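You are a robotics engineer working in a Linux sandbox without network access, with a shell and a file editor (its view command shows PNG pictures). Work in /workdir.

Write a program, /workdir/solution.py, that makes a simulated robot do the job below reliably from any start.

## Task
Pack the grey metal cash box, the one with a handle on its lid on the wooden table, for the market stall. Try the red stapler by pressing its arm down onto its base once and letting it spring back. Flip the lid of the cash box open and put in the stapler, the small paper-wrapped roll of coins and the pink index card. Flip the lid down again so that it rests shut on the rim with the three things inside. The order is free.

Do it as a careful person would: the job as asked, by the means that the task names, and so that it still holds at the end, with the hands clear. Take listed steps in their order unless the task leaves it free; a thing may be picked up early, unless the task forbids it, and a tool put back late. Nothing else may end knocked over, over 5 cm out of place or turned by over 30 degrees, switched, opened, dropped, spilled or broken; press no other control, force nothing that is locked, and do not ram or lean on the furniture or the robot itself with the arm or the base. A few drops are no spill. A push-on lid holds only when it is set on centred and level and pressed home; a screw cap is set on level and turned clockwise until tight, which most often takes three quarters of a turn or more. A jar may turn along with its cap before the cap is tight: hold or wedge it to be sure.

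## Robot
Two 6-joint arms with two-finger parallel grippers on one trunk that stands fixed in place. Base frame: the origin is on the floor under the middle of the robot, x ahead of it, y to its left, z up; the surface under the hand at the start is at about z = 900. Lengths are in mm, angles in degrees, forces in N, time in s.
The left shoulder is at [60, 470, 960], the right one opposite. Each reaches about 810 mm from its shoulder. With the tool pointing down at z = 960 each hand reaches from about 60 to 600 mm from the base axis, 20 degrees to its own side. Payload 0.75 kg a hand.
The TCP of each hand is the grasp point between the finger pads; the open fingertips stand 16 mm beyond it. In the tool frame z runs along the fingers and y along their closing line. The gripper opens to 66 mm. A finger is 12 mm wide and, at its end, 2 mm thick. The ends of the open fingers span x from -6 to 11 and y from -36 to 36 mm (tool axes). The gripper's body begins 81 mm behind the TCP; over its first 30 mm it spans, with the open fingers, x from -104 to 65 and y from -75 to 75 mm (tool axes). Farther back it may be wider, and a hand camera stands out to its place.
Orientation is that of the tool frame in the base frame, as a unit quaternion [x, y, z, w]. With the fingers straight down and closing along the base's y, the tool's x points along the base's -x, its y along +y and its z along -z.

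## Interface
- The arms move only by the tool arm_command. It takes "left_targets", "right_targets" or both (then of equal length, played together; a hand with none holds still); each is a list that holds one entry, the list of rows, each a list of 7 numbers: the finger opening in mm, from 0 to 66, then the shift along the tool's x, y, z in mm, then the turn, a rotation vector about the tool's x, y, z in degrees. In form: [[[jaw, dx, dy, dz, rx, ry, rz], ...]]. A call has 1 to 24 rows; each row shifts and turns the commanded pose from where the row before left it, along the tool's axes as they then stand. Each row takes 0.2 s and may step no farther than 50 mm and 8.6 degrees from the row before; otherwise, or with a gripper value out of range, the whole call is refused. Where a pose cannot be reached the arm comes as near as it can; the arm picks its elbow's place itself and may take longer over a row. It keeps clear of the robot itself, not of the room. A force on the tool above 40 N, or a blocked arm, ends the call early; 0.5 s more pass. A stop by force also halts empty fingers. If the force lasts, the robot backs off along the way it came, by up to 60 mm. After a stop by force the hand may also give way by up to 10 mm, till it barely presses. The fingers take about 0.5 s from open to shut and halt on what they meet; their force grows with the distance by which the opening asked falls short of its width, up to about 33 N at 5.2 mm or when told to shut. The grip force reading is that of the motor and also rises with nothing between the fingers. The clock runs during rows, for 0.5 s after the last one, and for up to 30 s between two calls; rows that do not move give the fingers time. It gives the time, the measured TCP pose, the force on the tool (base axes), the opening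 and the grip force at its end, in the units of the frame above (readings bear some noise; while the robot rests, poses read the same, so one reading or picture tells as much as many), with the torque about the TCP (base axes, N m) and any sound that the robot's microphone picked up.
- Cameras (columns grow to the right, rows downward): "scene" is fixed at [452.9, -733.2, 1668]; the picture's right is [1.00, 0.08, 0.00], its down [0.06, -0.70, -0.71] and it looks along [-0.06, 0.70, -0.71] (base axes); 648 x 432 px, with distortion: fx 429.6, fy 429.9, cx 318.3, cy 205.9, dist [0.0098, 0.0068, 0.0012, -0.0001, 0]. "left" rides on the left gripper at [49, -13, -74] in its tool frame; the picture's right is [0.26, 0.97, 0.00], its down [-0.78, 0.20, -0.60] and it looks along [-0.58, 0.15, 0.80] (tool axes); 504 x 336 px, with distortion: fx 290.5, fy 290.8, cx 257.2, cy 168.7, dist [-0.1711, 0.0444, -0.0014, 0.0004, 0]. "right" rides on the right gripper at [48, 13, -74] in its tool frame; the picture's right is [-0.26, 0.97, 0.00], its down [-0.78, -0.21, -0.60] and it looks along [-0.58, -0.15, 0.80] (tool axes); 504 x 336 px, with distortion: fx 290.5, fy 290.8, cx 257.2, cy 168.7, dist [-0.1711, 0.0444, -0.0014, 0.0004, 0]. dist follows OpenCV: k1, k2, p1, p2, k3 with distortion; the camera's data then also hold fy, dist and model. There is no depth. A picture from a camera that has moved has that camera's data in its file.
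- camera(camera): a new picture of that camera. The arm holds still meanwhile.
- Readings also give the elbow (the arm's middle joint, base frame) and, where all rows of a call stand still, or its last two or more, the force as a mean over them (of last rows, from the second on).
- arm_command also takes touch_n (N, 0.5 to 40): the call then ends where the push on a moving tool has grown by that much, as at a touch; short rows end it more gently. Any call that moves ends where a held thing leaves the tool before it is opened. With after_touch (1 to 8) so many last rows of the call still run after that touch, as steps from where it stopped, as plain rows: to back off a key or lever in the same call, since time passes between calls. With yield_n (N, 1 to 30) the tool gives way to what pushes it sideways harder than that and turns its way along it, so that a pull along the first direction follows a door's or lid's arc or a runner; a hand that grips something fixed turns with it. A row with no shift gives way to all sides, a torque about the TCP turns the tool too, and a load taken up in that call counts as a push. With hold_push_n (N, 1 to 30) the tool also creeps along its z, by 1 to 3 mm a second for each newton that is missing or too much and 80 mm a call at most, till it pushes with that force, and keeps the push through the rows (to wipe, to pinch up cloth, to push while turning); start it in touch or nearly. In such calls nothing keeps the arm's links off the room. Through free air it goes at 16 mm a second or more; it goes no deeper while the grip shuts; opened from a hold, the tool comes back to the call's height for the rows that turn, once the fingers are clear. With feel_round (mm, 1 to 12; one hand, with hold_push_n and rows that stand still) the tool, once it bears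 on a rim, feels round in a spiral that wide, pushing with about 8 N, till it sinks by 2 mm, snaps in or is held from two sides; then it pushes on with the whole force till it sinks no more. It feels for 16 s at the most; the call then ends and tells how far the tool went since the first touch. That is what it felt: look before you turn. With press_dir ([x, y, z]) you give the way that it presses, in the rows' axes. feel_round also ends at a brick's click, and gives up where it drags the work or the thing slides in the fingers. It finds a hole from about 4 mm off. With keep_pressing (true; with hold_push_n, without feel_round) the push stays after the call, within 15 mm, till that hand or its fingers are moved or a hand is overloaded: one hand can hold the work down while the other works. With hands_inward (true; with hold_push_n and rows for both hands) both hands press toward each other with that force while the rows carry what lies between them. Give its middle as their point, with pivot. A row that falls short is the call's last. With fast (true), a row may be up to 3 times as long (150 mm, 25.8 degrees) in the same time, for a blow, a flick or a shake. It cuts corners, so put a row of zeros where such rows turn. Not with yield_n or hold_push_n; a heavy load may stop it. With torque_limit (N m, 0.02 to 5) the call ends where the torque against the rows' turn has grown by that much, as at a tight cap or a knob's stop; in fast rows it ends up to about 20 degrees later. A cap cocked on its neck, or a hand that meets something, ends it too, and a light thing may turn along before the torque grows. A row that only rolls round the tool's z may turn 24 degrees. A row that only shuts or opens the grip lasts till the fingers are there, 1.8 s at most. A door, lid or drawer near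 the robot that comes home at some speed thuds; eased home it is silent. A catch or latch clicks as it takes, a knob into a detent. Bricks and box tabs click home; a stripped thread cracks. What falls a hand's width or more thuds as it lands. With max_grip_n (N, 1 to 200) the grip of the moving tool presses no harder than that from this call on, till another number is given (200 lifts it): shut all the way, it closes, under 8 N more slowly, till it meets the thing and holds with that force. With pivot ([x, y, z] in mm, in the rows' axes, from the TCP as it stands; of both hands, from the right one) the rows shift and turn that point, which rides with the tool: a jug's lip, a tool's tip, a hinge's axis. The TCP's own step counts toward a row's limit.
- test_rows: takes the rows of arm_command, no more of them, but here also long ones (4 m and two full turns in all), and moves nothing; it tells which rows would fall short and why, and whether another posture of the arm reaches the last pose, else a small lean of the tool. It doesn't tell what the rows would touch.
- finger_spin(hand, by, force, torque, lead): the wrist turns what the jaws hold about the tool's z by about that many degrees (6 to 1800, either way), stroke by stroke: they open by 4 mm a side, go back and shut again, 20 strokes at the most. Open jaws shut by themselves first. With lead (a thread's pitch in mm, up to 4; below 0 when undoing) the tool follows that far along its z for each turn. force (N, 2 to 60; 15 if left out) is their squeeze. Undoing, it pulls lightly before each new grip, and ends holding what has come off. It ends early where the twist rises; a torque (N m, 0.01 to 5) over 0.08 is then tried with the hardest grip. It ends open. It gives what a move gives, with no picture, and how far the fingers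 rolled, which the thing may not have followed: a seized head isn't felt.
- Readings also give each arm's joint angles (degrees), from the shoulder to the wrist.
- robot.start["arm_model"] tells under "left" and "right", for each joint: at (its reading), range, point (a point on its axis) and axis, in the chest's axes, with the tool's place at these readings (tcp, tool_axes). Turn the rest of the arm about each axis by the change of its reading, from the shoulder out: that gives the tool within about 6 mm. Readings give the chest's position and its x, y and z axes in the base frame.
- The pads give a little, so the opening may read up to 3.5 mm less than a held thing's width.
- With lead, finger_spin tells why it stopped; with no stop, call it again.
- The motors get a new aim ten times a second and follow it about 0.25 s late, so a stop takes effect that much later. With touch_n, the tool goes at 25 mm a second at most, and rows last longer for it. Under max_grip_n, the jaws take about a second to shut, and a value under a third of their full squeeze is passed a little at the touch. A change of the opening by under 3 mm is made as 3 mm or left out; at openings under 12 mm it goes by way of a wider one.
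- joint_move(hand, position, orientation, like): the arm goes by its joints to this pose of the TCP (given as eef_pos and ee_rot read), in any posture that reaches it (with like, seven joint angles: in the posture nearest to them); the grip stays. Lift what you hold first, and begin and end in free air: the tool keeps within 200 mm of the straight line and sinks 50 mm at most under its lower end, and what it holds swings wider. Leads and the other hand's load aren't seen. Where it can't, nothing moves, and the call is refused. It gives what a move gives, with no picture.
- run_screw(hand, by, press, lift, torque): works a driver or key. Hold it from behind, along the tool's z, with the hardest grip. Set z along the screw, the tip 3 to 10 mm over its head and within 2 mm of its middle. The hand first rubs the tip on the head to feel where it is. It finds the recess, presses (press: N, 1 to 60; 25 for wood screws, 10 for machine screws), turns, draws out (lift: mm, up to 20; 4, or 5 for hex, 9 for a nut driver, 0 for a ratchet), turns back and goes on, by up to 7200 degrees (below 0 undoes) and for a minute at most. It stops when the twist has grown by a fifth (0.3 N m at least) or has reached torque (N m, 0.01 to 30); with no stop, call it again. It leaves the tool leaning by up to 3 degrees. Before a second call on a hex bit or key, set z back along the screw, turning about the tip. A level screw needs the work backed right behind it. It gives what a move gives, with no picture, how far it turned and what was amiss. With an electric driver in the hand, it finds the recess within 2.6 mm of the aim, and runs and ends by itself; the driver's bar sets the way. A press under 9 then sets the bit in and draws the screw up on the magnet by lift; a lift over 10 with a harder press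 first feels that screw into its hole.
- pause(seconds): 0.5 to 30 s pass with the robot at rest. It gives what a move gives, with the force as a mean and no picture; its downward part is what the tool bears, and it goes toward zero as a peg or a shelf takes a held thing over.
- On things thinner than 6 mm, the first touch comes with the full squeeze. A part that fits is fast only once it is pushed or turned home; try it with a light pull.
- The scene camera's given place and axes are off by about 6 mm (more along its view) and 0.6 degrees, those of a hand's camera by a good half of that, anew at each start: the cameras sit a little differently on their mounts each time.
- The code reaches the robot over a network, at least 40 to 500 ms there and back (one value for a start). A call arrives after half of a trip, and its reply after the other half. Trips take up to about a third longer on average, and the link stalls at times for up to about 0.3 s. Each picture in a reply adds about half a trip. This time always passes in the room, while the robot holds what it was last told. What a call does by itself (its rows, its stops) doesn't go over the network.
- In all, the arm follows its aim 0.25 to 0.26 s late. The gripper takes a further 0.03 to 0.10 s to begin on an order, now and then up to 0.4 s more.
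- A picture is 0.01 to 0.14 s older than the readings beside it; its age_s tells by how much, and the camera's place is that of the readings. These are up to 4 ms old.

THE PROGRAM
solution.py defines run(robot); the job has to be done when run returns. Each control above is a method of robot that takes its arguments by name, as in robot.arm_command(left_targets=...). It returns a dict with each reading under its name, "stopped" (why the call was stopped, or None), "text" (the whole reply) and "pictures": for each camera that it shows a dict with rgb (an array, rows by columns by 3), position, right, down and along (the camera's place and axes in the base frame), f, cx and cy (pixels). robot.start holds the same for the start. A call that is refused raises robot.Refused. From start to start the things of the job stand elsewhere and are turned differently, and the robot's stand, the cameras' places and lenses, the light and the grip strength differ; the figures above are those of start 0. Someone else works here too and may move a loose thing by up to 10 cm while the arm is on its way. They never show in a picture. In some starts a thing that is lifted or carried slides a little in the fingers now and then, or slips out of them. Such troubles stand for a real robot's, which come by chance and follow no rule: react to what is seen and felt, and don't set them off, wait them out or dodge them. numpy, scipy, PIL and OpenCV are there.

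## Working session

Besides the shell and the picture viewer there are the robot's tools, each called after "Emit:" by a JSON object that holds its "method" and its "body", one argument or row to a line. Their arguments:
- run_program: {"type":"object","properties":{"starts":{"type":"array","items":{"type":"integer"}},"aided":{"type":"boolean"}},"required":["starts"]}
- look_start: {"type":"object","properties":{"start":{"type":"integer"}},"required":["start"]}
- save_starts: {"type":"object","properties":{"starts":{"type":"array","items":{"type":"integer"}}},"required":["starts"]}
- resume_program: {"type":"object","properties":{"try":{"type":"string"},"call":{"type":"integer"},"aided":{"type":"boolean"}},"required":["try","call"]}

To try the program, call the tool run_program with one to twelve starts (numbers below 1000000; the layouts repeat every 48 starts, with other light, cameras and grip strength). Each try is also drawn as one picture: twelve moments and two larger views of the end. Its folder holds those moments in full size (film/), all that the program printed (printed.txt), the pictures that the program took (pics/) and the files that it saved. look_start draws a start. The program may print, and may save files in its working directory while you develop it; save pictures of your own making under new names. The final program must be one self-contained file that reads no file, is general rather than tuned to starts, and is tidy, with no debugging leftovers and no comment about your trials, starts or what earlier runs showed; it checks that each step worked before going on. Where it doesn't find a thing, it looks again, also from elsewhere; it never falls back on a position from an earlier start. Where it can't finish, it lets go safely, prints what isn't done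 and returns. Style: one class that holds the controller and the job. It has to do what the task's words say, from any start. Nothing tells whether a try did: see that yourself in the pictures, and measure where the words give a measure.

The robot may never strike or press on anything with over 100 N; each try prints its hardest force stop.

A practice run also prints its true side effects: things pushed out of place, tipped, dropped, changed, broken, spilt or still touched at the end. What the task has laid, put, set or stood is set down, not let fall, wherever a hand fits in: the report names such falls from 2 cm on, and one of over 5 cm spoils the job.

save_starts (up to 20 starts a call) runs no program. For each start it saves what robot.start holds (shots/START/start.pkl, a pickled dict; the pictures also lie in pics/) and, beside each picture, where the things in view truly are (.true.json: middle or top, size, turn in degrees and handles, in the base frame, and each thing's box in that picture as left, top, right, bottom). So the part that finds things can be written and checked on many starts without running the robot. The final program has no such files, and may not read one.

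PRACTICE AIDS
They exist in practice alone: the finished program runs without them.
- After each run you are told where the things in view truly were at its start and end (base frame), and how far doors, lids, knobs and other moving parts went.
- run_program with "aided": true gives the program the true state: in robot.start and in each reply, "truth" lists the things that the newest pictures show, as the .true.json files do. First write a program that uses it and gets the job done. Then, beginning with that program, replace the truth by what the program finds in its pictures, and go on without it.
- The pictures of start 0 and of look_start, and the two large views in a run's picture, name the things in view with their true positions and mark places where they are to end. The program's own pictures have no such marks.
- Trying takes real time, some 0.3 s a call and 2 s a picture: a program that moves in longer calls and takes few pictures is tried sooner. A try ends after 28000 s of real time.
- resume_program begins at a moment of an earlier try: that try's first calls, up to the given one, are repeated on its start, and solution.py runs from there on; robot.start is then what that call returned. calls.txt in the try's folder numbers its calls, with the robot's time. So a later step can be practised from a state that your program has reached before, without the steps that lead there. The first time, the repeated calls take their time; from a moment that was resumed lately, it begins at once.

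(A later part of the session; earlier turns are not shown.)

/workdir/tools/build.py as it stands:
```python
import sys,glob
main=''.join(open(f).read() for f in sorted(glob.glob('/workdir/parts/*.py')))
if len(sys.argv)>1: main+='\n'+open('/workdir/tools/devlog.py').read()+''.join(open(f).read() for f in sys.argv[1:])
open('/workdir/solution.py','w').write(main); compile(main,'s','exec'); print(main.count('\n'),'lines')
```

```bash
cd /workdir; python3 tools/build.py; wc -l solution.py; awk 'length>120 {print FILENAME": "FNR}' parts/*.py; python3 -m pyflakes solution.py 2>&1 | head; ls; sed -n 1,200p solution.py
```

```text
2034 lines
2034 solution.py
parts/h_look.py: 124
python3.13: No module named pyflakes
__pycache__
exp
parts
parts_v7
pics
runs
shots
solution.py
solution_043.py
src
start0
tools
view
"""Pack the cash box: try the stapler, open the lid, put the three things in and shut it.

Lengths are in mm and angles in degrees. Poses are 4 x 4 matrices, and the geometry
helpers take whole stacks of them, so that many candidate motions are rated at once.
"""
from collections import Counter
from contextlib import contextmanager
from functools import partial
from itertools import islice, product
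from types import SimpleNamespace

import cv2
import numpy as np
from scipy.ndimage import maximum_filter
from scipy.spatial.transform import Rotation

X, Y, Z = 0, 1, 2
TABLE, BOARD = 900.0, 19.0

# The arm, as six joints: waist, shoulder, elbow, forearm roll, wrist pitch, tool roll.
UPPER_ARM, FOREARM, HAND, CRANK = 305.9, 300.0, 199.7, 11.31
JOINT_LOW = np.array([-110.0, -65, 47, -166, 16, -162])
JOINT_HIGH = np.array([110.0, 63, 162, 166, 118, 162])
JOINT_EASE = np.array([14, 14, 21, 14, 14, 14])
JOINT_RESERVE = np.array([10, 5, 10, 6, 6, 8])
JOINT_ENDS = np.array([[-174, -103, 15, -174, 1, -174], [174, 69.3, 177, 174, 125.3, 174]])
JOINT_STEP = 36.0
DEAD_BAND = np.array([0.12, 0.15, 0.2, 0.35, 0.35, 0.6])
FRICTION = np.array([0.15, 0.1, 0.1, 0.2, 0.25, 0.2])
LOAD_FRICTION = np.array([0, 0.1, 0.07, 0, 0, 0])
SAG = np.array([0, 0.14, 0.1, 0, 0, 0])
TIP = 16.0
OPEN = 66.0
FINGER = np.array([(x, y, z) for xs, y, z in (((-2.2, 7.8), 0, 16), ((-2.2, 7.8), 1.7, 16),
                                              ((-10.3, 12.1), 2.1, -8), ((-11, 12.8), 11.6, -8)) for x in xs])

# The things. The box's y points to its front, the stapler's x to its nose.
BOX, STAPLER, COINS, CARD, STAMP, PRESS = "cash box", "stapler", "coin roll", "index card", "stamp", "badge press"
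PACKED = (CARD, COINS, STAPLER)
BOX_FLOOR = 4.0
HINGE_Y, HINGE_Z, LID_OPEN = -86.0, 54.0, 105.0
LID_BLOCKS = [((0, 0, 78), (120, 79, 4)), ((0, 82, 65), (124, 2, 11)), ((0, -82, 65), (124, 2, 11)),
              ((123, 0, 65), (2, 83, 11)), ((-123, 0, 65), (2, 83, 11)), ((0, 0, 85), (47, 5, 5))]
LID_TOP = 81.5

# The motions: jaw openings, widths of what is held, and the bounds of the values that are planned.
LIFT, BACK_OFF, AMPLE, CARD_INSIDE, CIRCLE, RECOIL = 70.0, 55.0, 15.0, 15.0, 17.0, 22.0
MOST_TRIES = 12
GRIPS = {
    STAPLER: SimpleNamespace(taking=56, leaving=44, widths=(27, 40), bounds=[(-10, 10), (-42, 42), (0, 0), (0, 1)]),
    COINS: SimpleNamespace(taking=37, leaving=33, widths=(19, 29), bounds=[(-10, 10), (-38, 38), (-24, 24), (0, 1)]),
    CARD: SimpleNamespace(taking=56, leaving=13, widths=(0, 5)),
}
PINCH = [(6, 40), (-65, 65), (-70, 70), (12, 24), (0, 1), (0, 45)]
LAYING = [(-50, 50), (-32, 32), (-200, 200), (26, 45)]
FLICK = [(-42, 42), (15, 22), (-55, 55), (5, 35), (0, 1)]
PULL = [(-90, 90), (-50, 50), (31, 38), (-50, 50), (-12, 30), (0, 1)]
FLICK_MARKS = [(0, 211, 6), (0, 186, -32), (0, 167, -32), (0, 163, 125), (0, 150, 41),
               (35, 158, -3), (55, 158, -3), (75, 158, -3), (96, 158, -3)]
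PULL_ANGLES = np.array([LID_OPEN, LID_OPEN, 88, 70])
LOWERING_MARKS = [(68, 160, 3), (50, 159, -1), (30, 160, -3), (15, 162, -3), (5.5, 164, -3),
                  (4.5, 204, -3), (3, 225, 16)]


def turn(axis, degrees):
    """Rotation about a coordinate axis."""
    angle = np.radians(degrees)
    i, j = (axis + 1) % 3, (axis + 2) % 3
    pose = np.zeros(np.shape(angle) + (4, 4))
    pose[..., 3, 3] = pose[..., axis, axis] = 1
    pose[..., i, i] = pose[..., j, j] = np.cos(angle)
    pose[..., j, i] = np.sin(angle)
    pose[..., i, j] = -np.sin(angle)
    return pose


def shift(x=0.0, y=0.0, z=0.0):
    """Translation."""
    pose = np.zeros(np.broadcast(x, y, z).shape + (4, 4)) + np.eye(4)
    pose[..., X, 3], pose[..., Y, 3], pose[..., Z, 3] = x, y, z
    return pose


def motion(step):
    """Pose of a step given as a translation followed by a rotation vector."""
    step = np.asarray(step, float)
    pose = shift(step[..., 0], step[..., 1], step[..., 2])
    pose[..., :3, :3] = Rotation.from_rotvec(np.radians(step[..., 3:])).as_matrix()
    return pose


def step_between(first, second):
    """The step, in the axes of the first pose, that leads to the second."""
    change = inverse(first) @ second
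    return np.r_[change[:3, 3], np.degrees(Rotation.from_matrix(change[:3, :3]).as_rotvec())]


def inverse(pose):
    result = np.zeros_like(pose)
    result[..., :3, :3] = np.swapaxes(pose[..., :3, :3], -1, -2)
    result[..., :3, 3:] = -result[..., :3, :3] @ pose[..., :3, 3:]
    result[..., 3, 3] = 1
    return result


def apply(pose, points):
    return points @ np.swapaxes(pose[..., :3, :3], -1, -2) + pose[..., None, :3, 3]


def aimed(azimuth, tilt, roll):
    """Tool orientation: tilted from straight down toward an azimuth, then rolled."""
    return turn(Z, azimuth) @ turn(Y, 180 - tilt) @ turn(Z, roll)


def lying(x, y, yaw, height=0.0):
    """Pose of a thing that lies on the table."""
    return shift(x, y, TABLE + height) @ turn(Z, yaw)


def place_in(pose):
    """The x, y and yaw of a pose."""
    return np.array([pose[X, 3], pose[Y, 3], bearing(pose[Y, X], pose[X, X])])


def downward(pitch, roll, flip):
    """Tool orientation near straight down, closing along y, and turned end for end where flip is over a half."""
    return turn(X, roll) @ turn(Y, 180 + pitch) @ turn(Z, 180 * np.round(flip))


def sidelong(azimuth, dip, flip):
    """Tool orientation that dips below the level, with one finger over the other."""
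    return aimed(azimuth, 90 - dip, 180 * np.round(flip) - 90)


def tips(back=0.0, aside=0.0):
    """The TCP as seen from between the fingertips, drawn back and moved along the closing line."""
    return shift(-2.8, aside, -TIP - back)


def stacked(*poses):
    return np.stack(np.broadcast_arrays(*poses), -3)


def grid(x, y, z):
    """Points whose coordinates are broadcast against each other."""
    return np.stack(np.broadcast_arrays(x, y, z), -1).astype(float)


def columns(*values):
    """Trial values, made ready to be combined with the marks of a motion."""
    return [np.asarray(value)[..., None] for value in values]


def hinged(angle):
    """Turns points of the box's frame along with its lid."""
    return shift(0, HINGE_Y, HINGE_Z) @ turn(X, angle) @ shift(0, -HINGE_Y, -HINGE_Z)


def wrapped(degrees, period=360):
    return (degrees + period / 2) % period - period / 2


def bearing(y, x):
    return np.degrees(np.arctan2(y, x))


def rounded_outline(half_x, half_y, z, radius=8.0):
    """Corner points of a level rectangle with rounded corners."""
    angles = np.radians(np.arange(4)[:, None] * 90 + [0, 45, 90])
    x = np.array([[1], [-1], [-1], [1]]) * (half_x - radius) + radius * np.cos(angles)
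    y = np.array([[1], [1], [-1], [-1]]) * (half_y - radius) + radius * np.sin(angles)
    return np.stack([x.ravel(), y.ravel(), np.full(12, float(z))], -1)


def border_probes(half_x, half_y, z, gap, spacing):
    """Probes (x, y, z, weight) just inside and just outside a level rectangle."""
    probes = []
    for sign in (1, -1):
        for offset, weight in ((-gap, 1), (gap, -1)):
            for x in np.linspace(gap - half_x, half_x - gap, int(2 * half_x / spacing) + 2)[1:-1]:
                probes.append((x, sign * (half_y + offset), z, weight))
            for y in np.linspace(gap - half_y, half_y - gap, int(2 * half_y / spacing) + 2)[1:-1]:
                probes.append((sign * (half_x + offset), y, z, weight))
    return probes


def line_probes(half_x, half_y, z):
    """Probes (x, y, z, weight) on a level rectangle: 1 where it runs along x, -1 where along y."""
    xs, ys = (np.linspace(-half, half, int(half / 6) + 2)[1:-1] for half in (half_x, half_y))
    return [probe for sign in (1, -1)
            for probe in [(x, sign * half_y, z, 1) for x in xs] + [(sign * half_x, y, z, -1) for y in ys]]


class Setback(Exception):
    """A step did not work out; the reason is its message."""


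class CashBoxPacker:
    """Controls the two arms, one at a time, and does the job with them."""
```

```bash
cd /workdir; sed -n 200,620p solution.py
```

```text
    def __init__(self, robot):
        self.robot = robot
        self.random = np.random.default_rng(0)
        self.things = self.build_things()
        self.arms = {name: SimpleNamespace(name=name, shoulder=np.array([60.0, y, 960.0]), jaw=OPEN, load=None,
                                           heading=np.ones(6), bias=np.zeros((2, 6)))
                     for name, y in (("left", 470), ("right", -470))}
        self.wood = {}
        self.heard = ""
        self.pressed = False
        self.packed = {}
        self.lid = 0.0
        self.latched = True
        self.stroke, self.lean = 119, 4
        self.box_home = np.zeros(3)
        self.swept = []
        self.least_slack = 0.0
        self.edge = None
        self.left_end, self.right_end = 170.0, -440.0
        self.tray_side = -1200.0
        self.start_estimate()
        self.note(robot.start)
        for arm in self.arms.values():
            arm.home = arm.read
            arm.sight = self.make_view(arm.name, robot.start["pictures"][arm.name])
        self.scene = self.make_view("scene", robot.start["pictures"]["scene"])

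    # ---------------------------------------------------------------- shapes

    @staticmethod
    def build_things():
        """What the things look like. One shows where it matches by sure; it has moved only if it does so by plain."""
        body = np.vstack([rounded_outline(119.2, 78.2, 0.5), rounded_outline(125, 84, 52.5)])
        lid = np.vstack([rounded_outline(125 - inset, 84 - inset, z)
                         for inset, z in ((0, 53), (2, 74), (7, 77), (18, 81.5))])
        stations = ((-70, 15.8, 27.6, 39.5), (-40, 17.2, 33.3, 47.2), (0, 17.5, 36.3, 54.5),
                    (40, 17.6, 44.9, 57.1), (66, 14.7, 45.9, 55.4))
        cap = np.array([(x, side * y, z) for x, w, low, top in stations for side in (1, -1)
                        for y, z in ((w, low), (w, top - 6), (w - 3, top - 2), (w - 9, top))])
        cap_probes = [(x, y, z, weight) for x, z in ((-55, 38), (-30, 44), (0, 48), (25, 51), (50, 51))
                      for y, weight in ((-7, 1), (7, 1), (-31, -1), (31, -1))]
        cap_probes += [(-62, 0, 38, 2), (-84, 0, 38, -2), (59, 0, 51, 2), (80, 0, 51, -2)]
        around = np.radians(np.arange(0, 360, 30))
        roll = np.array([(x, 12.5 * np.sin(a), 12.5 + 12.5 * np.cos(a)) for x in (-35, 35) for a in around])
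        band_probes = [(side * x, y, z, weight) for side in (1, -1)
                       for y, z in ((-9.5, 20.5), (-5, 24), (0, 24), (5, 24), (9.5, 20.5))
                       for x, weight in ((28.5, 1), (19, -0.5), (38, -0.3))]
        band_probes += [(x, y, 20.5, -0.5) for x in (-28.5, 28.5) for y in (-22, 22)]
        stamp = np.vstack([rounded_outline(31, 16, 1), rounded_outline(16, 16, 78)])
        stamp_probes = [(x, 0, 18, 1) for x in (-24, -15, 15, 24)] + [(0, 0, 35, 1), (0, 0, 50, 1)]
        stamp_probes += [(8 * np.sin(a), 8 * np.cos(a), 62, 1) for a in around[::2]]
        stamp_probes += [(48 * np.sin(a), 34 * np.cos(a), z, -0.5) for a in around for z in (8, 62)]
        press_probes = [(x, y, 18, 1) for x in (-52, -42) for y in (-44, -22, 0, 22, 44)]
        press_probes += [(x, y, 18, 1) for x in (-25, 0) for y in (-44, 44)]
        press_probes += [(-76, y, 18, -1) for y in (-40, 0, 40)]
        press_probes += [(x, y, 18, -1) for x in (-50, -25) for y in (-68, 68)]
        foot_probes = border_probes(121, 80, 12, 6, 22)
        open_lid_probes = [(side * x, y, z, weight) for side in (1, -1)
                           for y, z in ((-102, 90), (-114, 135), (-126, 180)) for x, weight in ((117, 1), (135, -1))]

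        walls = [((0, y, 27), (124, 5, 26)) for y in (-79, 79)]
        walls += [((x, 0, 27), (5, 83, 26)) for x in (-120, 120)]
        stapler_balls = [(x, 0, z, 19) for x, top in ((-57, 22), (-20, 33), (20, 38), (57, 38)) for z in (19, top)]
        card_balls = [(x, y, 1, 1) for x in np.linspace(-63, 63, 5) for y in (-37, 0, 37)]
        box_balls = [(x, y, 30, 16) for x, y, _, inside in border_probes(125, 84, 0, 8, 22) if inside > 0]
        roll_balls = [(x, 0, 12.5, 12.5) for x in (-24, 0, 24)]

        def thing(balls=(), period=180, blur=3.0, zone=((440, -30), (180, 560)), **looks):
            return SimpleNamespace(balls=np.array(balls), period=period, blur=blur, zone=zone, found=False, **looks)

        return {
            CARD: thing(colour="pink", sure=0.4, plain=0.45, parts=[rounded_outline(63.5, 38, 1, 0.1)],
                        probes=border_probes(63.5, 38, 1, 4, 14),
                        blocks=[((0, 0, 0.5), (63.5, 38, 0.5))], balls=card_balls),
            STAPLER: thing(colour="red", sure=0.45, plain=0.8, parts=[cap], probes=cap_probes, period=360, blur=5.0,
                           blocks=[((0, 0, 28.5), (75, 19, 28.5))], balls=stapler_balls),
            BOX: thing(colour="cool", sure=0.3, plain=0.33, parts=[body, lid], zone=((540, -100), (220, 290)),
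                       blocks=walls, balls=box_balls + [(x, y, 30, 16) for x in (-117, 117) for y in (-76, 76)],
                       probes={0: foot_probes + border_probes(122, 81, 74, 5, 22),
                               LID_OPEN: foot_probes + border_probes(125, 84, 52, 5, 22) + open_lid_probes},
                       lines={0: line_probes(125, 84, 53) + line_probes(122, 81, 75) + line_probes(48, 3, 85),
                              LID_OPEN: line_probes(124, 83, 53) + [(x, -129, 218, 1) for x in range(-108, 109, 24)]}),
            COINS: thing(colour="orange", sure=0.35, plain=0.6, parts=[roll], probes=band_probes, blur=1.0,
                         blocks=[((0, 0, 12.5), (35, 13, 12.5))], balls=roll_balls),
            STAMP: thing(colour="brown", sure=0.3, parts=[stamp], probes=stamp_probes, zone=((400, -380), (120, 300)),
                         blocks=[((0, 0, 43), (36, 36, 42))]),
            PRESS: thing(colour="red", sure=0.25, parts=[rounded_outline(60, 55, 18)], probes=press_probes, period=1,
                         zone=((755, -300), (90, 300)),
                         blocks=[((60, 0, 15), (125, 60, 15)), ((90, 0, 250), (120, 50, 250))]),
        }

    @staticmethod
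    def hand_balls(jaw):
        """Balls (x, y, z, radius) in the tool's frame that fill the gripper and the wrist."""
        balls = []
        for z, half_width, thickness in ((14.5, 5.5, 3), (8, 7, 5), (0, 9, 8), (-10, 12, 12), (-22, 16, 17),
                                         (-36, 22, 23), (-52, 28, 28), (-68, 22, 26)):
            radius = thickness / 2
            middle = np.interp(z, [-12, 16], [0, 2.8])
            balls += [(middle + x * (half_width - radius), y * (jaw / 2 + radius), z, radius)
                      for x in (-1, 1) for y in (-1, 1)]
        balls += [(x, y, -91, 18) for x in (-8, 8) for y in (-62, -37, -12, 12, 37, 62)]
        balls += [(50, -13, -84, 17), (50, 13, -84, 17), (-50, 0, -124, 22), (-84, -13, -118, 25),
                  (-84, 13, -118, 25), (0, 0, -128, 36), (0, 0, -164, 42), (0, 0, -HAND, 48)]
        return np.array(balls)

    # ------------------------------------------------------------ kinematics

    @staticmethod
    def links(arm, joints):
        """Frames at the shoulder, the elbow, the wrist (before and after its pitch) and the TCP."""
        waist, shoulder, elbow, roll, pitch, spin = np.moveaxis(joints, -1, 0)
        upper = shift(*arm.shoulder) @ turn(Z, waist) @ turn(Y, shoulder + CRANK)
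        fore = upper @ shift(z=UPPER_ARM) @ turn(Y, elbow - CRANK)
        wrist = fore @ shift(z=FOREARM) @ turn(Z, roll)
        hand = wrist @ turn(Y, pitch)
        return upper, fore, wrist, hand, hand @ shift(z=HAND) @ turn(Z, spin)

    def tool_at(self, arm, joints):
        return self.links(arm, joints)[-1]

    @staticmethod
    def joints_for(arm, pose):
        """Joint angles for a tool pose. Out of reach, the elbow's angle sinks below its range."""
        wrist = pose[..., :3, 3] - HAND * pose[..., :3, Z] - arm.shoulder
        waist = bearing(wrist[..., Y], wrist[..., X])
        distance = np.linalg.norm(wrist, axis=-1)
        cosine = (distance ** 2 - UPPER_ARM ** 2 - FOREARM ** 2) / (2 * UPPER_ARM * FOREARM)
        bend = np.arccos(np.clip(cosine, -1, 1))
        rise = (bearing(np.hypot(wrist[..., X], wrist[..., Y]), wrist[..., Z])
                - bearing(FOREARM * np.sin(bend), UPPER_ARM + FOREARM * np.cos(bend)))
        bend = np.degrees(bend)
        rest = turn(Y, -rise - bend) @ turn(Z, -waist) @ pose
        beyond = np.maximum(distance - UPPER_ARM - FOREARM, 0)
        return np.stack([waist, rise - CRANK, bend + CRANK - beyond / 2, bearing(rest[..., Y, Z], rest[..., X, Z]),
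                         np.degrees(np.arccos(np.clip(rest[..., Z, Z], -1, 1))),
                         bearing(rest[..., Z, Y], -rest[..., Z, X])], -1)

    def weight_torques(self, arm, joints):
        """Rough torque (N m) of the arm's own weight about each joint."""
        upper, fore, wrist, hand, _ = self.links(arm, joints)
        masses = np.array([0.8, 0.8, 0.25, 0.8])
        centres = np.array([(frame @ shift(z=z))[:3, 3]
                            for frame, z in ((upper, UPPER_ARM / 2), (fore, FOREARM / 2), (wrist, 0), (hand, 85))])
        torques = np.zeros(6)
        for joint, (frame, axis) in enumerate(((upper, Y), (fore, Y), (wrist, Z), (wrist, Y))):
            moment = masses[joint:] @ np.cross(centres[joint:] - frame[:3, 3], [0, 0, -9.81e-3])
            torques[joint + 1] = moment @ frame[:3, axis]
        return torques

    def joint_errors(self, arm, torques, state):
        """How far the joints truly stand from their readings: an offset and a sag under weight."""
        return state[..., self.slots[arm.name, "offset"]] + state[..., self.slots[arm.name, "sag"]] * torques

    def arm_balls(self, arm, joints, balls):
        """Centres and radii of the hand's balls and of some along the forearm."""
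        _, fore, _, _, tool = self.links(arm, joints)
        along = np.array([(0, 0, z) for z in np.linspace(0, FOREARM, 7)[:-1]])
        centres = np.concatenate([apply(tool, balls[:, :3]), apply(fore, along)], -2)
        return centres, np.r_[balls[:, 3], np.full(len(along), 48.0)]

    # ---------------------------------------------------------------- seeing
    # One Gaussian estimate holds the places of the things together with the errors of the
    # joints and of the cameras' mounts. Every picture refines it by the things' outlines.

    def start_estimate(self):
        spreads = {("scene", "mount"): [5, 5, 10, 0.6, 0.6, 0.6]}
        for hand in ("left", "right"):
            spreads[hand, "offset"] = [0.8, 1, 0.8, 2.5, 1.3, 2.5]
            spreads[hand, "sag"] = [1e-3, 0.04, 0.15, 0.4, 0.4, 1e-3]
            spreads[hand, "mount"] = [2.3, 2.3, 5, 0.35, 0.35, 0.35]
        spreads.update({name: [1, 1, 1] for name in self.things})
        ends = np.cumsum([len(spread) for spread in spreads.values()])
        self.slots = {key: np.arange(end - len(spread), end) for (key, spread), end in zip(spreads.items(), ends)}
        self.state = np.zeros(ends[-1])
        self.covariance = np.diag(np.concatenate(list(spreads.values())) ** 2.0)

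    def place_of(self, name):
        return self.state[self.slots[name]].copy()

    def pose_of(self, name, state=None):
        return lying(*np.moveaxis((self.state if state is None else state)[..., self.slots[name]], -1, 0))

    def forget(self, key, values, spread):
        """Start a part of the estimate afresh."""
        slots = self.slots[key]
        self.state[slots] = values
        self.covariance[slots, :] = self.covariance[:, slots] = 0
        self.covariance[slots, slots] = np.square(spread)

    def believe(self, name, place, spread=8.0):
        self.forget(name, place, [spread, spread, spread / 2])
        self.things[name].found = True

    def camera_pose(self, view, state=None):
        state = self.state if state is None else state
        pose = view.mount @ motion(state[..., self.slots[view.name, "mount"]])
        return self.carrier_pose(view, state) @ pose

    def carrier_pose(self, view, state):
        if view.name == "scene":
            return np.eye(4)
        arm = self.arms[view.name]
        return self.tool_at(arm, view.joints + self.joint_errors(arm, view.torques, state))

    @staticmethod
    def pixels(view, points):
        """Where points, given in the camera's frame, show in the picture."""
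        depth = np.maximum(points[..., Z], 1)
        x, y = points[..., X] / depth, points[..., Y] / depth
        k1, k2, p1, p2, _ = view.distortion
        square = np.minimum(x * x + y * y, 2.5)
        gain = 1 + square * (k1 + square * k2)
        bent = np.stack([x * gain + 2 * p1 * x * y + p2 * (square + 2 * x * x),
                         y * gain + 2 * p2 * x * y + p1 * (square + 2 * y * y)], -1)
        return np.clip(bent * view.focal + view.centre, -3000, 3000)

    @staticmethod
    def sample(image, pixels, outside=0.0):
        pixels = pixels.astype(np.float32)
        return cv2.remap(image, pixels[..., 0], pixels[..., 1], cv2.INTER_LINEAR, borderValue=outside)

    def level_pixels(self, view, xs, ys, z):
        """Pixels of a level grid, rows along x and columns along y."""
        return self.pixels(view, apply(inverse(self.camera_pose(view)), grid(xs[:, None], ys, z)))

    def make_view(self, name, picture):
        """A picture with its camera's model, the parts hidden by the arms, and its colour maps."""
        pose = shift(*picture["position"])
        axes = np.column_stack([picture["right"], picture["down"], picture["along"]])
        pose[:3, :3] = Rotation.from_matrix(axes).as_matrix()
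        view = SimpleNamespace(name=name, mount=pose, distortion=np.array(picture["dist"], float),
                               focal=np.array([picture["f"], picture["fy"]]),
                               centre=np.array([picture["cx"], picture["cy"]]),
                               rgb=np.asarray(picture["rgb"], np.float32))
        if name != "scene":
            arm = self.arms[name]
            view.joints, view.jaw = arm.read, arm.width
            view.torques = self.weight_torques(arm, arm.read)
            view.mount = inverse(self.tool_at(arm, arm.read)) @ pose
        view.arms = [(arm, self.true_joints(arm), arm.width, self.load_balls(arm, 24)) for arm in self.arms.values()]
        view.hidden = self.hidden_by_arms(view)
        view.maps = self.colour_maps(view)
        return view

    def hidden_by_arms(self, view):
        height, width = view.rgb.shape[:2]
        pixels = np.stack(np.meshgrid(np.arange(1.5, width, 4), np.arange(1.5, height, 4)), -1)
        rays = cv2.undistortPoints(((pixels - view.centre) / view.focal).reshape(-1, 1, 2), np.eye(3), view.distortion)
        rays = np.c_[rays[:, 0], np.ones(len(rays))]
        rays /= np.linalg.norm(rays, axis=1, keepdims=True)
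        hidden = np.zeros(len(rays), bool)
        for arm, joints, jaw, load in view.arms:
            if arm.name == view.name:
                joints = view.joints + self.joint_errors(arm, view.torques, self.state)
            balls = np.vstack([self.hand_balls(jaw), load])
            centres, radii = self.arm_balls(arm, joints, balls)
            centres = apply(inverse(self.camera_pose(view)), centres)
            distances = np.linalg.norm(centres, axis=1)
            radii = radii + (2 if arm.name == view.name else 10)
            apart = distances > radii + 12
            hidden |= (rays @ centres[apart].T > np.sqrt(distances[apart] ** 2 - radii[apart] ** 2)).any(1)
        return cv2.resize(hidden.reshape(pixels.shape[:2]).astype(np.float32), (width, height))

    def colour_maps(self, view):
        """How much each pixel is of each colour, from 0 to 1, judged against the table's wood."""
        logs = np.log(cv2.GaussianBlur(view.rgb, (0, 0), 0.7) + 6)
        features = np.dstack([logs[..., 0] - logs[..., 1], logs[..., 1] - logs[..., 2], logs[..., 1]])
        pixels = self.level_pixels(view, np.arange(300, 620, 8.0), np.arange(-450, 400, 8.0), TABLE)
        red, yellow, light = self.sample(features, pixels)[self.sample(view.hidden, pixels, 1) < 0.1].T
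        wood = (red + yellow > 0.18) & (red + yellow < 0.65) & (abs(red - yellow) < 0.18) & (light > 3.9)
        if wood.sum() > 40:
            self.wood[view.name] = np.median([red[wood], yellow[wood], light[wood]], axis=1)
        table = self.wood.get(view.name, np.array([0.16, 0.2, 5.0]))
        red, yellow, light = np.moveaxis(features - table.astype(np.float32), -1, 0)
        warmth = red + yellow

        def above(values, level, softness):
            return np.clip(0.5 + (values - np.float32(level)) / softness, 0, 1)

        lit = above(light, -1.5, 0.4)
        return {
            "light": light,
            "shades": np.dstack([light, 1.5 * warmth]),
            "line": cv2.morphologyEx(light, cv2.MORPH_BLACKHAT, np.ones((7, 7), np.uint8)) * 3,
            "cool": above(-warmth, 0.12, 0.16),
            "dark": above(-light, 0.85, 0.4),
            "grey": above(-warmth, 0.12, 0.16) * above(warmth, -0.385, 0.07) * above(yellow - red, -0.25, 0.1) * lit,
            "pink": above(red - yellow, 0.2, 0.16) * above(-yellow, 0.07, 0.08) * above(-red, -0.5, 0.15) * lit,
            "red": above(red, 0.3, 0.25) * above(red - yellow, 0.33, 0.2) * above(yellow, -0.27, 0.1),
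            "orange": above(warmth, 0.25, 0.3) * above(yellow, 0.03, 0.1) * lit,
            "brown": above(warmth, 0.17, 0.2) * above(yellow, 0.02, 0.1) * above(-light, 0.05, 0.3) * lit,
        }

    def probe_scores(self, view, xs, ys, yaws, probes, layer):
        """Weighted sums of probes at each place of a grid. layer turns level pixels into values for each yaw."""
        probes, cell = np.array(probes, float), xs[1] - xs[0]
        pad = int(np.hypot(probes[:, X], probes[:, Y]).max() / cell) + 2
        wide_x, wide_y = (axis[0] + cell * np.arange(-pad, len(axis) + pad) for axis in (xs, ys))
        layers = {z: layer(self.level_pixels(view, wide_x, wide_y, TABLE + z)) for z in set(probes[:, Z])}
        scores = np.zeros((len(yaws), len(xs), len(ys)), np.float32)
        for number, yaw in enumerate(yaws):
            cells = np.round(apply(turn(Z, yaw), probes[:, :3]) / cell).astype(int) + pad
            for (i, j, _), (z, weight) in zip(cells, probes[:, 2:]):
                scores[number] += np.float32(weight) * layers[z][number][i:i + len(xs), j:j + len(ys)]
        return scores / np.maximum(probes[:, 3], 0).sum()

    def match_scores(self, name, view, xs, ys, yaws):
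        """How well a thing fits a picture at each place of a grid, by its colour. The box's lines count as well."""
        thing, scores = self.things[name], partial(self.probe_scores, view, xs, ys, yaws)

        def colour(pixels):
            evidence = view.maps[thing.colour] - (0.5 if name == BOX else 0.2)
            return [self.sample(evidence * (1 - view.hidden), pixels)] * len(yaws)

        def lines(pixels):
            cell = xs[1] - xs[0]
            image = cv2.GaussianBlur(self.sample(view.maps["shades"], pixels), (0, 0), 1.5 / cell)
            along_x, along_y = np.gradient(image, cell, axis=(0, 1))
            squares = (along_y - 1j * along_x) ** 2
            clear = cv2.erode(1 - self.sample(view.hidden, pixels, 1), np.ones((3, 3), np.uint8))
            directions = clear * squares.sum(-1) / (abs(squares).sum(-1) + 0.015 ** 2)
            return [(directions * np.exp(-2j * np.radians(yaw))).real for yaw in yaws]

        if name != BOX:
            return scores(thing.probes, colour)
        return 0.4 * scores(thing.probes[self.lid], colour) + 0.5 * scores(thing.lines[self.lid], lines)

    def match_grid(self, name, view, place, leeway, cell, yaws):
        """Places around a given one, and their scores."""
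        xs, ys = (middle + np.arange(-half, half + cell / 2, cell) for middle, half in zip(place, leeway))
        yaws = place[2] + yaws
        places = np.stack(np.meshgrid(yaws, xs, ys, indexing="ij"), -1)[..., [1, 2, 0]]
        on_table = xs[:, None] > (self.edge or 0) + 25 * (name == STAMP)
        return places, self.match_scores(name, view, xs, ys, yaws) * on_table

    def discover(self, name, views, cells=9):
        """Search the table for a thing, in pictures that may be out of line within some cells of the grid."""
        thing, total = self.things[name], 0
        middle, leeway = thing.zone
        yaws = np.arange(-thing.period / 2, thing.period / 2, 4 if name == BOX else 9)
        for view in views:
            places, scores = self.match_grid(name, view, (*middle, self.place_of(name)[2]), leeway, 3.5, yaws)
            for other in self.things:
                if other != name and self.things[other].found:
                    offsets = apply(inverse(self.pose_of(other)), np.dstack([places[0, ..., :2], 0 * scores[0]]))
                    half = abs(self.things[other].parts[0]).max(0) + 8 if other != BOX or not self.lid else [0, 0]
                    scores[:, (abs(offsets[..., X]) < half[X]) & (abs(offsets[..., Y]) < half[Y])] = 0
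            scores = np.clip(scores - thing.sure / 2, 0, None)
            total = total + maximum_filter(scores, (3, cells, cells), mode="wrap") + 0.2 * scores
        thing.found = False
        if total.max() > thing.sure * 0.7:
            self.believe(name, places[np.unravel_index(total.argmax(), total.shape)], 15)

    def varied_states(self):
        return self.state + 1e-3 * np.vstack([np.zeros(len(self.state)), np.eye(len(self.state))])

    def track(self, name, view, caution=np.inf):
        """Match a known thing in a picture, with some caution also elsewhere. Tells whether it shows."""
        thing, states = self.things[name], self.varied_states()
        to_camera = inverse(self.camera_pose(view, states))
        pixels = self.pixels(view, apply(to_camera @ self.pose_of(name, states), np.vstack(thing.parts)))
        slopes = (pixels[1:] - pixels[0]).reshape(len(self.state), -1).T
        slopes = np.linalg.pinv(slopes[:, self.slots[name]]) @ slopes
        doubt = slopes @ self.covariance @ slopes.T + np.diag([3.0, 3.0, 4.0]) ** 2
        reach = {CARD: 90, COINS: 90, PRESS: 0}.get(name, 48)
        places, scores = self.match_grid(name, view, self.place_of(name), (129, 129), 3, np.linspace(-reach, reach, 31))
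        offsets = places - self.place_of(name)
        surprise = ((offsets @ np.linalg.inv(doubt)) * offsets).sum(-1)
        moved = surprise > (16 if caution else 10)
        needed = np.where(moved, thing.plain + caution, thing.sure)
        ratings = scores * (1 - 0.006 * surprise.clip(0, 16)) * (scores > needed)
        best = np.unravel_index(ratings.argmax(), scores.shape)
        if ratings[best] <= max(scores.max() - 0.3, 0):
            return False
        if moved[best]:
            self.believe(name, places[best], 20)
            return self.track(name, view)
        places, scores = self.match_grid(name, view, places[best], (20, 20), 1, np.arange(-16, 17, 2))
        places, weights = places.reshape(-1, 3), np.exp((scores.ravel() - scores.max()) / 0.02)
        noise = np.cov(places.T, aweights=weights, bias=True) + np.eye(3) * thing.blur ** 2
        gain = self.covariance @ slopes.T @ np.linalg.inv(slopes @ self.covariance @ slopes.T + noise)
        self.state = self.state + gain @ (np.average(places, 0, weights) - self.place_of(name))
        self.covariance = self.covariance - gain @ slopes @ self.covariance
        return True

    def spots(self, name):
        """Some points that a look at the thing should take in."""
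        thing = self.things[name]
        points = np.vstack([thing.parts[0], apply(hinged(self.lid), thing.parts[1])] if name == BOX else thing.parts)
        return apply(self.pose_of(name), points[::len(points) // 12 | 1] * [1.1, 1.1, 1])

    def outline_of(self, view, pose, shape, least_spacing):
        """Points along a convex part's outline, their pixels and their outward normals."""
        x, y, z = apply(pose, shape).mean(0)
        facing = apply(turn(X, bearing(y, np.hypot(x, z))) @ turn(Y, -bearing(x, z)) @ pose, shape)
        if facing[:, Z].min() < 10 or z < 0:
            return None
        hull = cv2.convexHull((1000 * facing[:, :2] / facing[:, 2:]).astype(np.float32), returnPoints=False)
        hull = shape[np.r_[hull[:, 0], hull[0]]]
        lengths = np.r_[0, np.cumsum(np.linalg.norm(np.diff(hull, axis=0), axis=1))]
        spacing = max(np.linalg.norm([x, y, z]) * 5 / view.focal[0], least_spacing)
        marks = np.arange(0, lengths[-1] - 0.3, spacing)[:, None] + [0, 0.3]
        points = np.stack([np.interp(marks, lengths, column) for column in hull.T], -1)
        return self.with_normals(view, pose, points[:, 0], points[:, 1])

    def with_normals(self, view, pose, points, neighbours):
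        pixels = self.pixels(view, apply(pose, points))
        tangents = self.pixels(view, apply(pose, neighbours)) - pixels
        return points, pixels, tangents[:, ::-1] * [1, -1] / (np.linalg.norm(tangents, axis=1, keepdims=True) + 1e-9)

    def finger_samples(self, view):
        """Outlines of the fingertips: per part its owner (none), colour, points, pixels and normals."""
        pose = inverse(self.camera_pose(view)) @ self.carrier_pose(view, self.state)
        finger = FINGER + [0, view.jaw / 2, 0]
        outlines = [self.outline_of(view, pose, finger * [1, side, 1], 1.5) for side in (1, -1)]
        return [(None, "dark", *(part[outline[0][:, Z] > -4] for part in outline)) for outline in outlines]

    def thing_samples(self, view):
        """The same for the things, as far as nothing else stands before or behind their outlines."""
```

```bash
cd /workdir; sed -n 115,135p parts/h_look.py
```

```text
                    return view
        self.rediscover(name)
        raise Setback(f"the {name} was not where it had been")

    def check_unmoved(self, name, planned):
        if abs(self.place_of(name) - planned).max() > 15:
            raise Setback(f"the {name} has been moved")

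    def likeness(self, first, second):
        """How well the lines of the box agree in two pictures of the scene camera: 1 if fully, about 0 if not at all."""
        corners = self.pixels(first, apply(inverse(self.camera_pose(first)), self.spots(BOX))).astype(np.int32)
        inside = cv2.fillConvexPoly(np.zeros_like(first.hidden), cv2.convexHull(corners), 1.0) > 0
        inside &= cv2.dilate(first.hidden + second.hidden, np.ones((9, 9), np.uint8)) < 0.1
        slopes = np.array([np.gradient(cv2.GaussianBlur(view.maps["light"], (0, 0), 1.2)) for view in (first, second)])
        slopes = np.tanh(slopes[..., inside] / 0.05).reshape(2, 2 * inside.sum())
        products = slopes @ slopes.T + 30
        return products[0, 1] / np.sqrt(products[0, 0] * products[1, 1])

    def follow_box(self):
        """Notice by the scene camera if the box has been moved. From close up, a hand's camera shows too little."""
        before, self.scene = self.scene, self.picture("scene")
```

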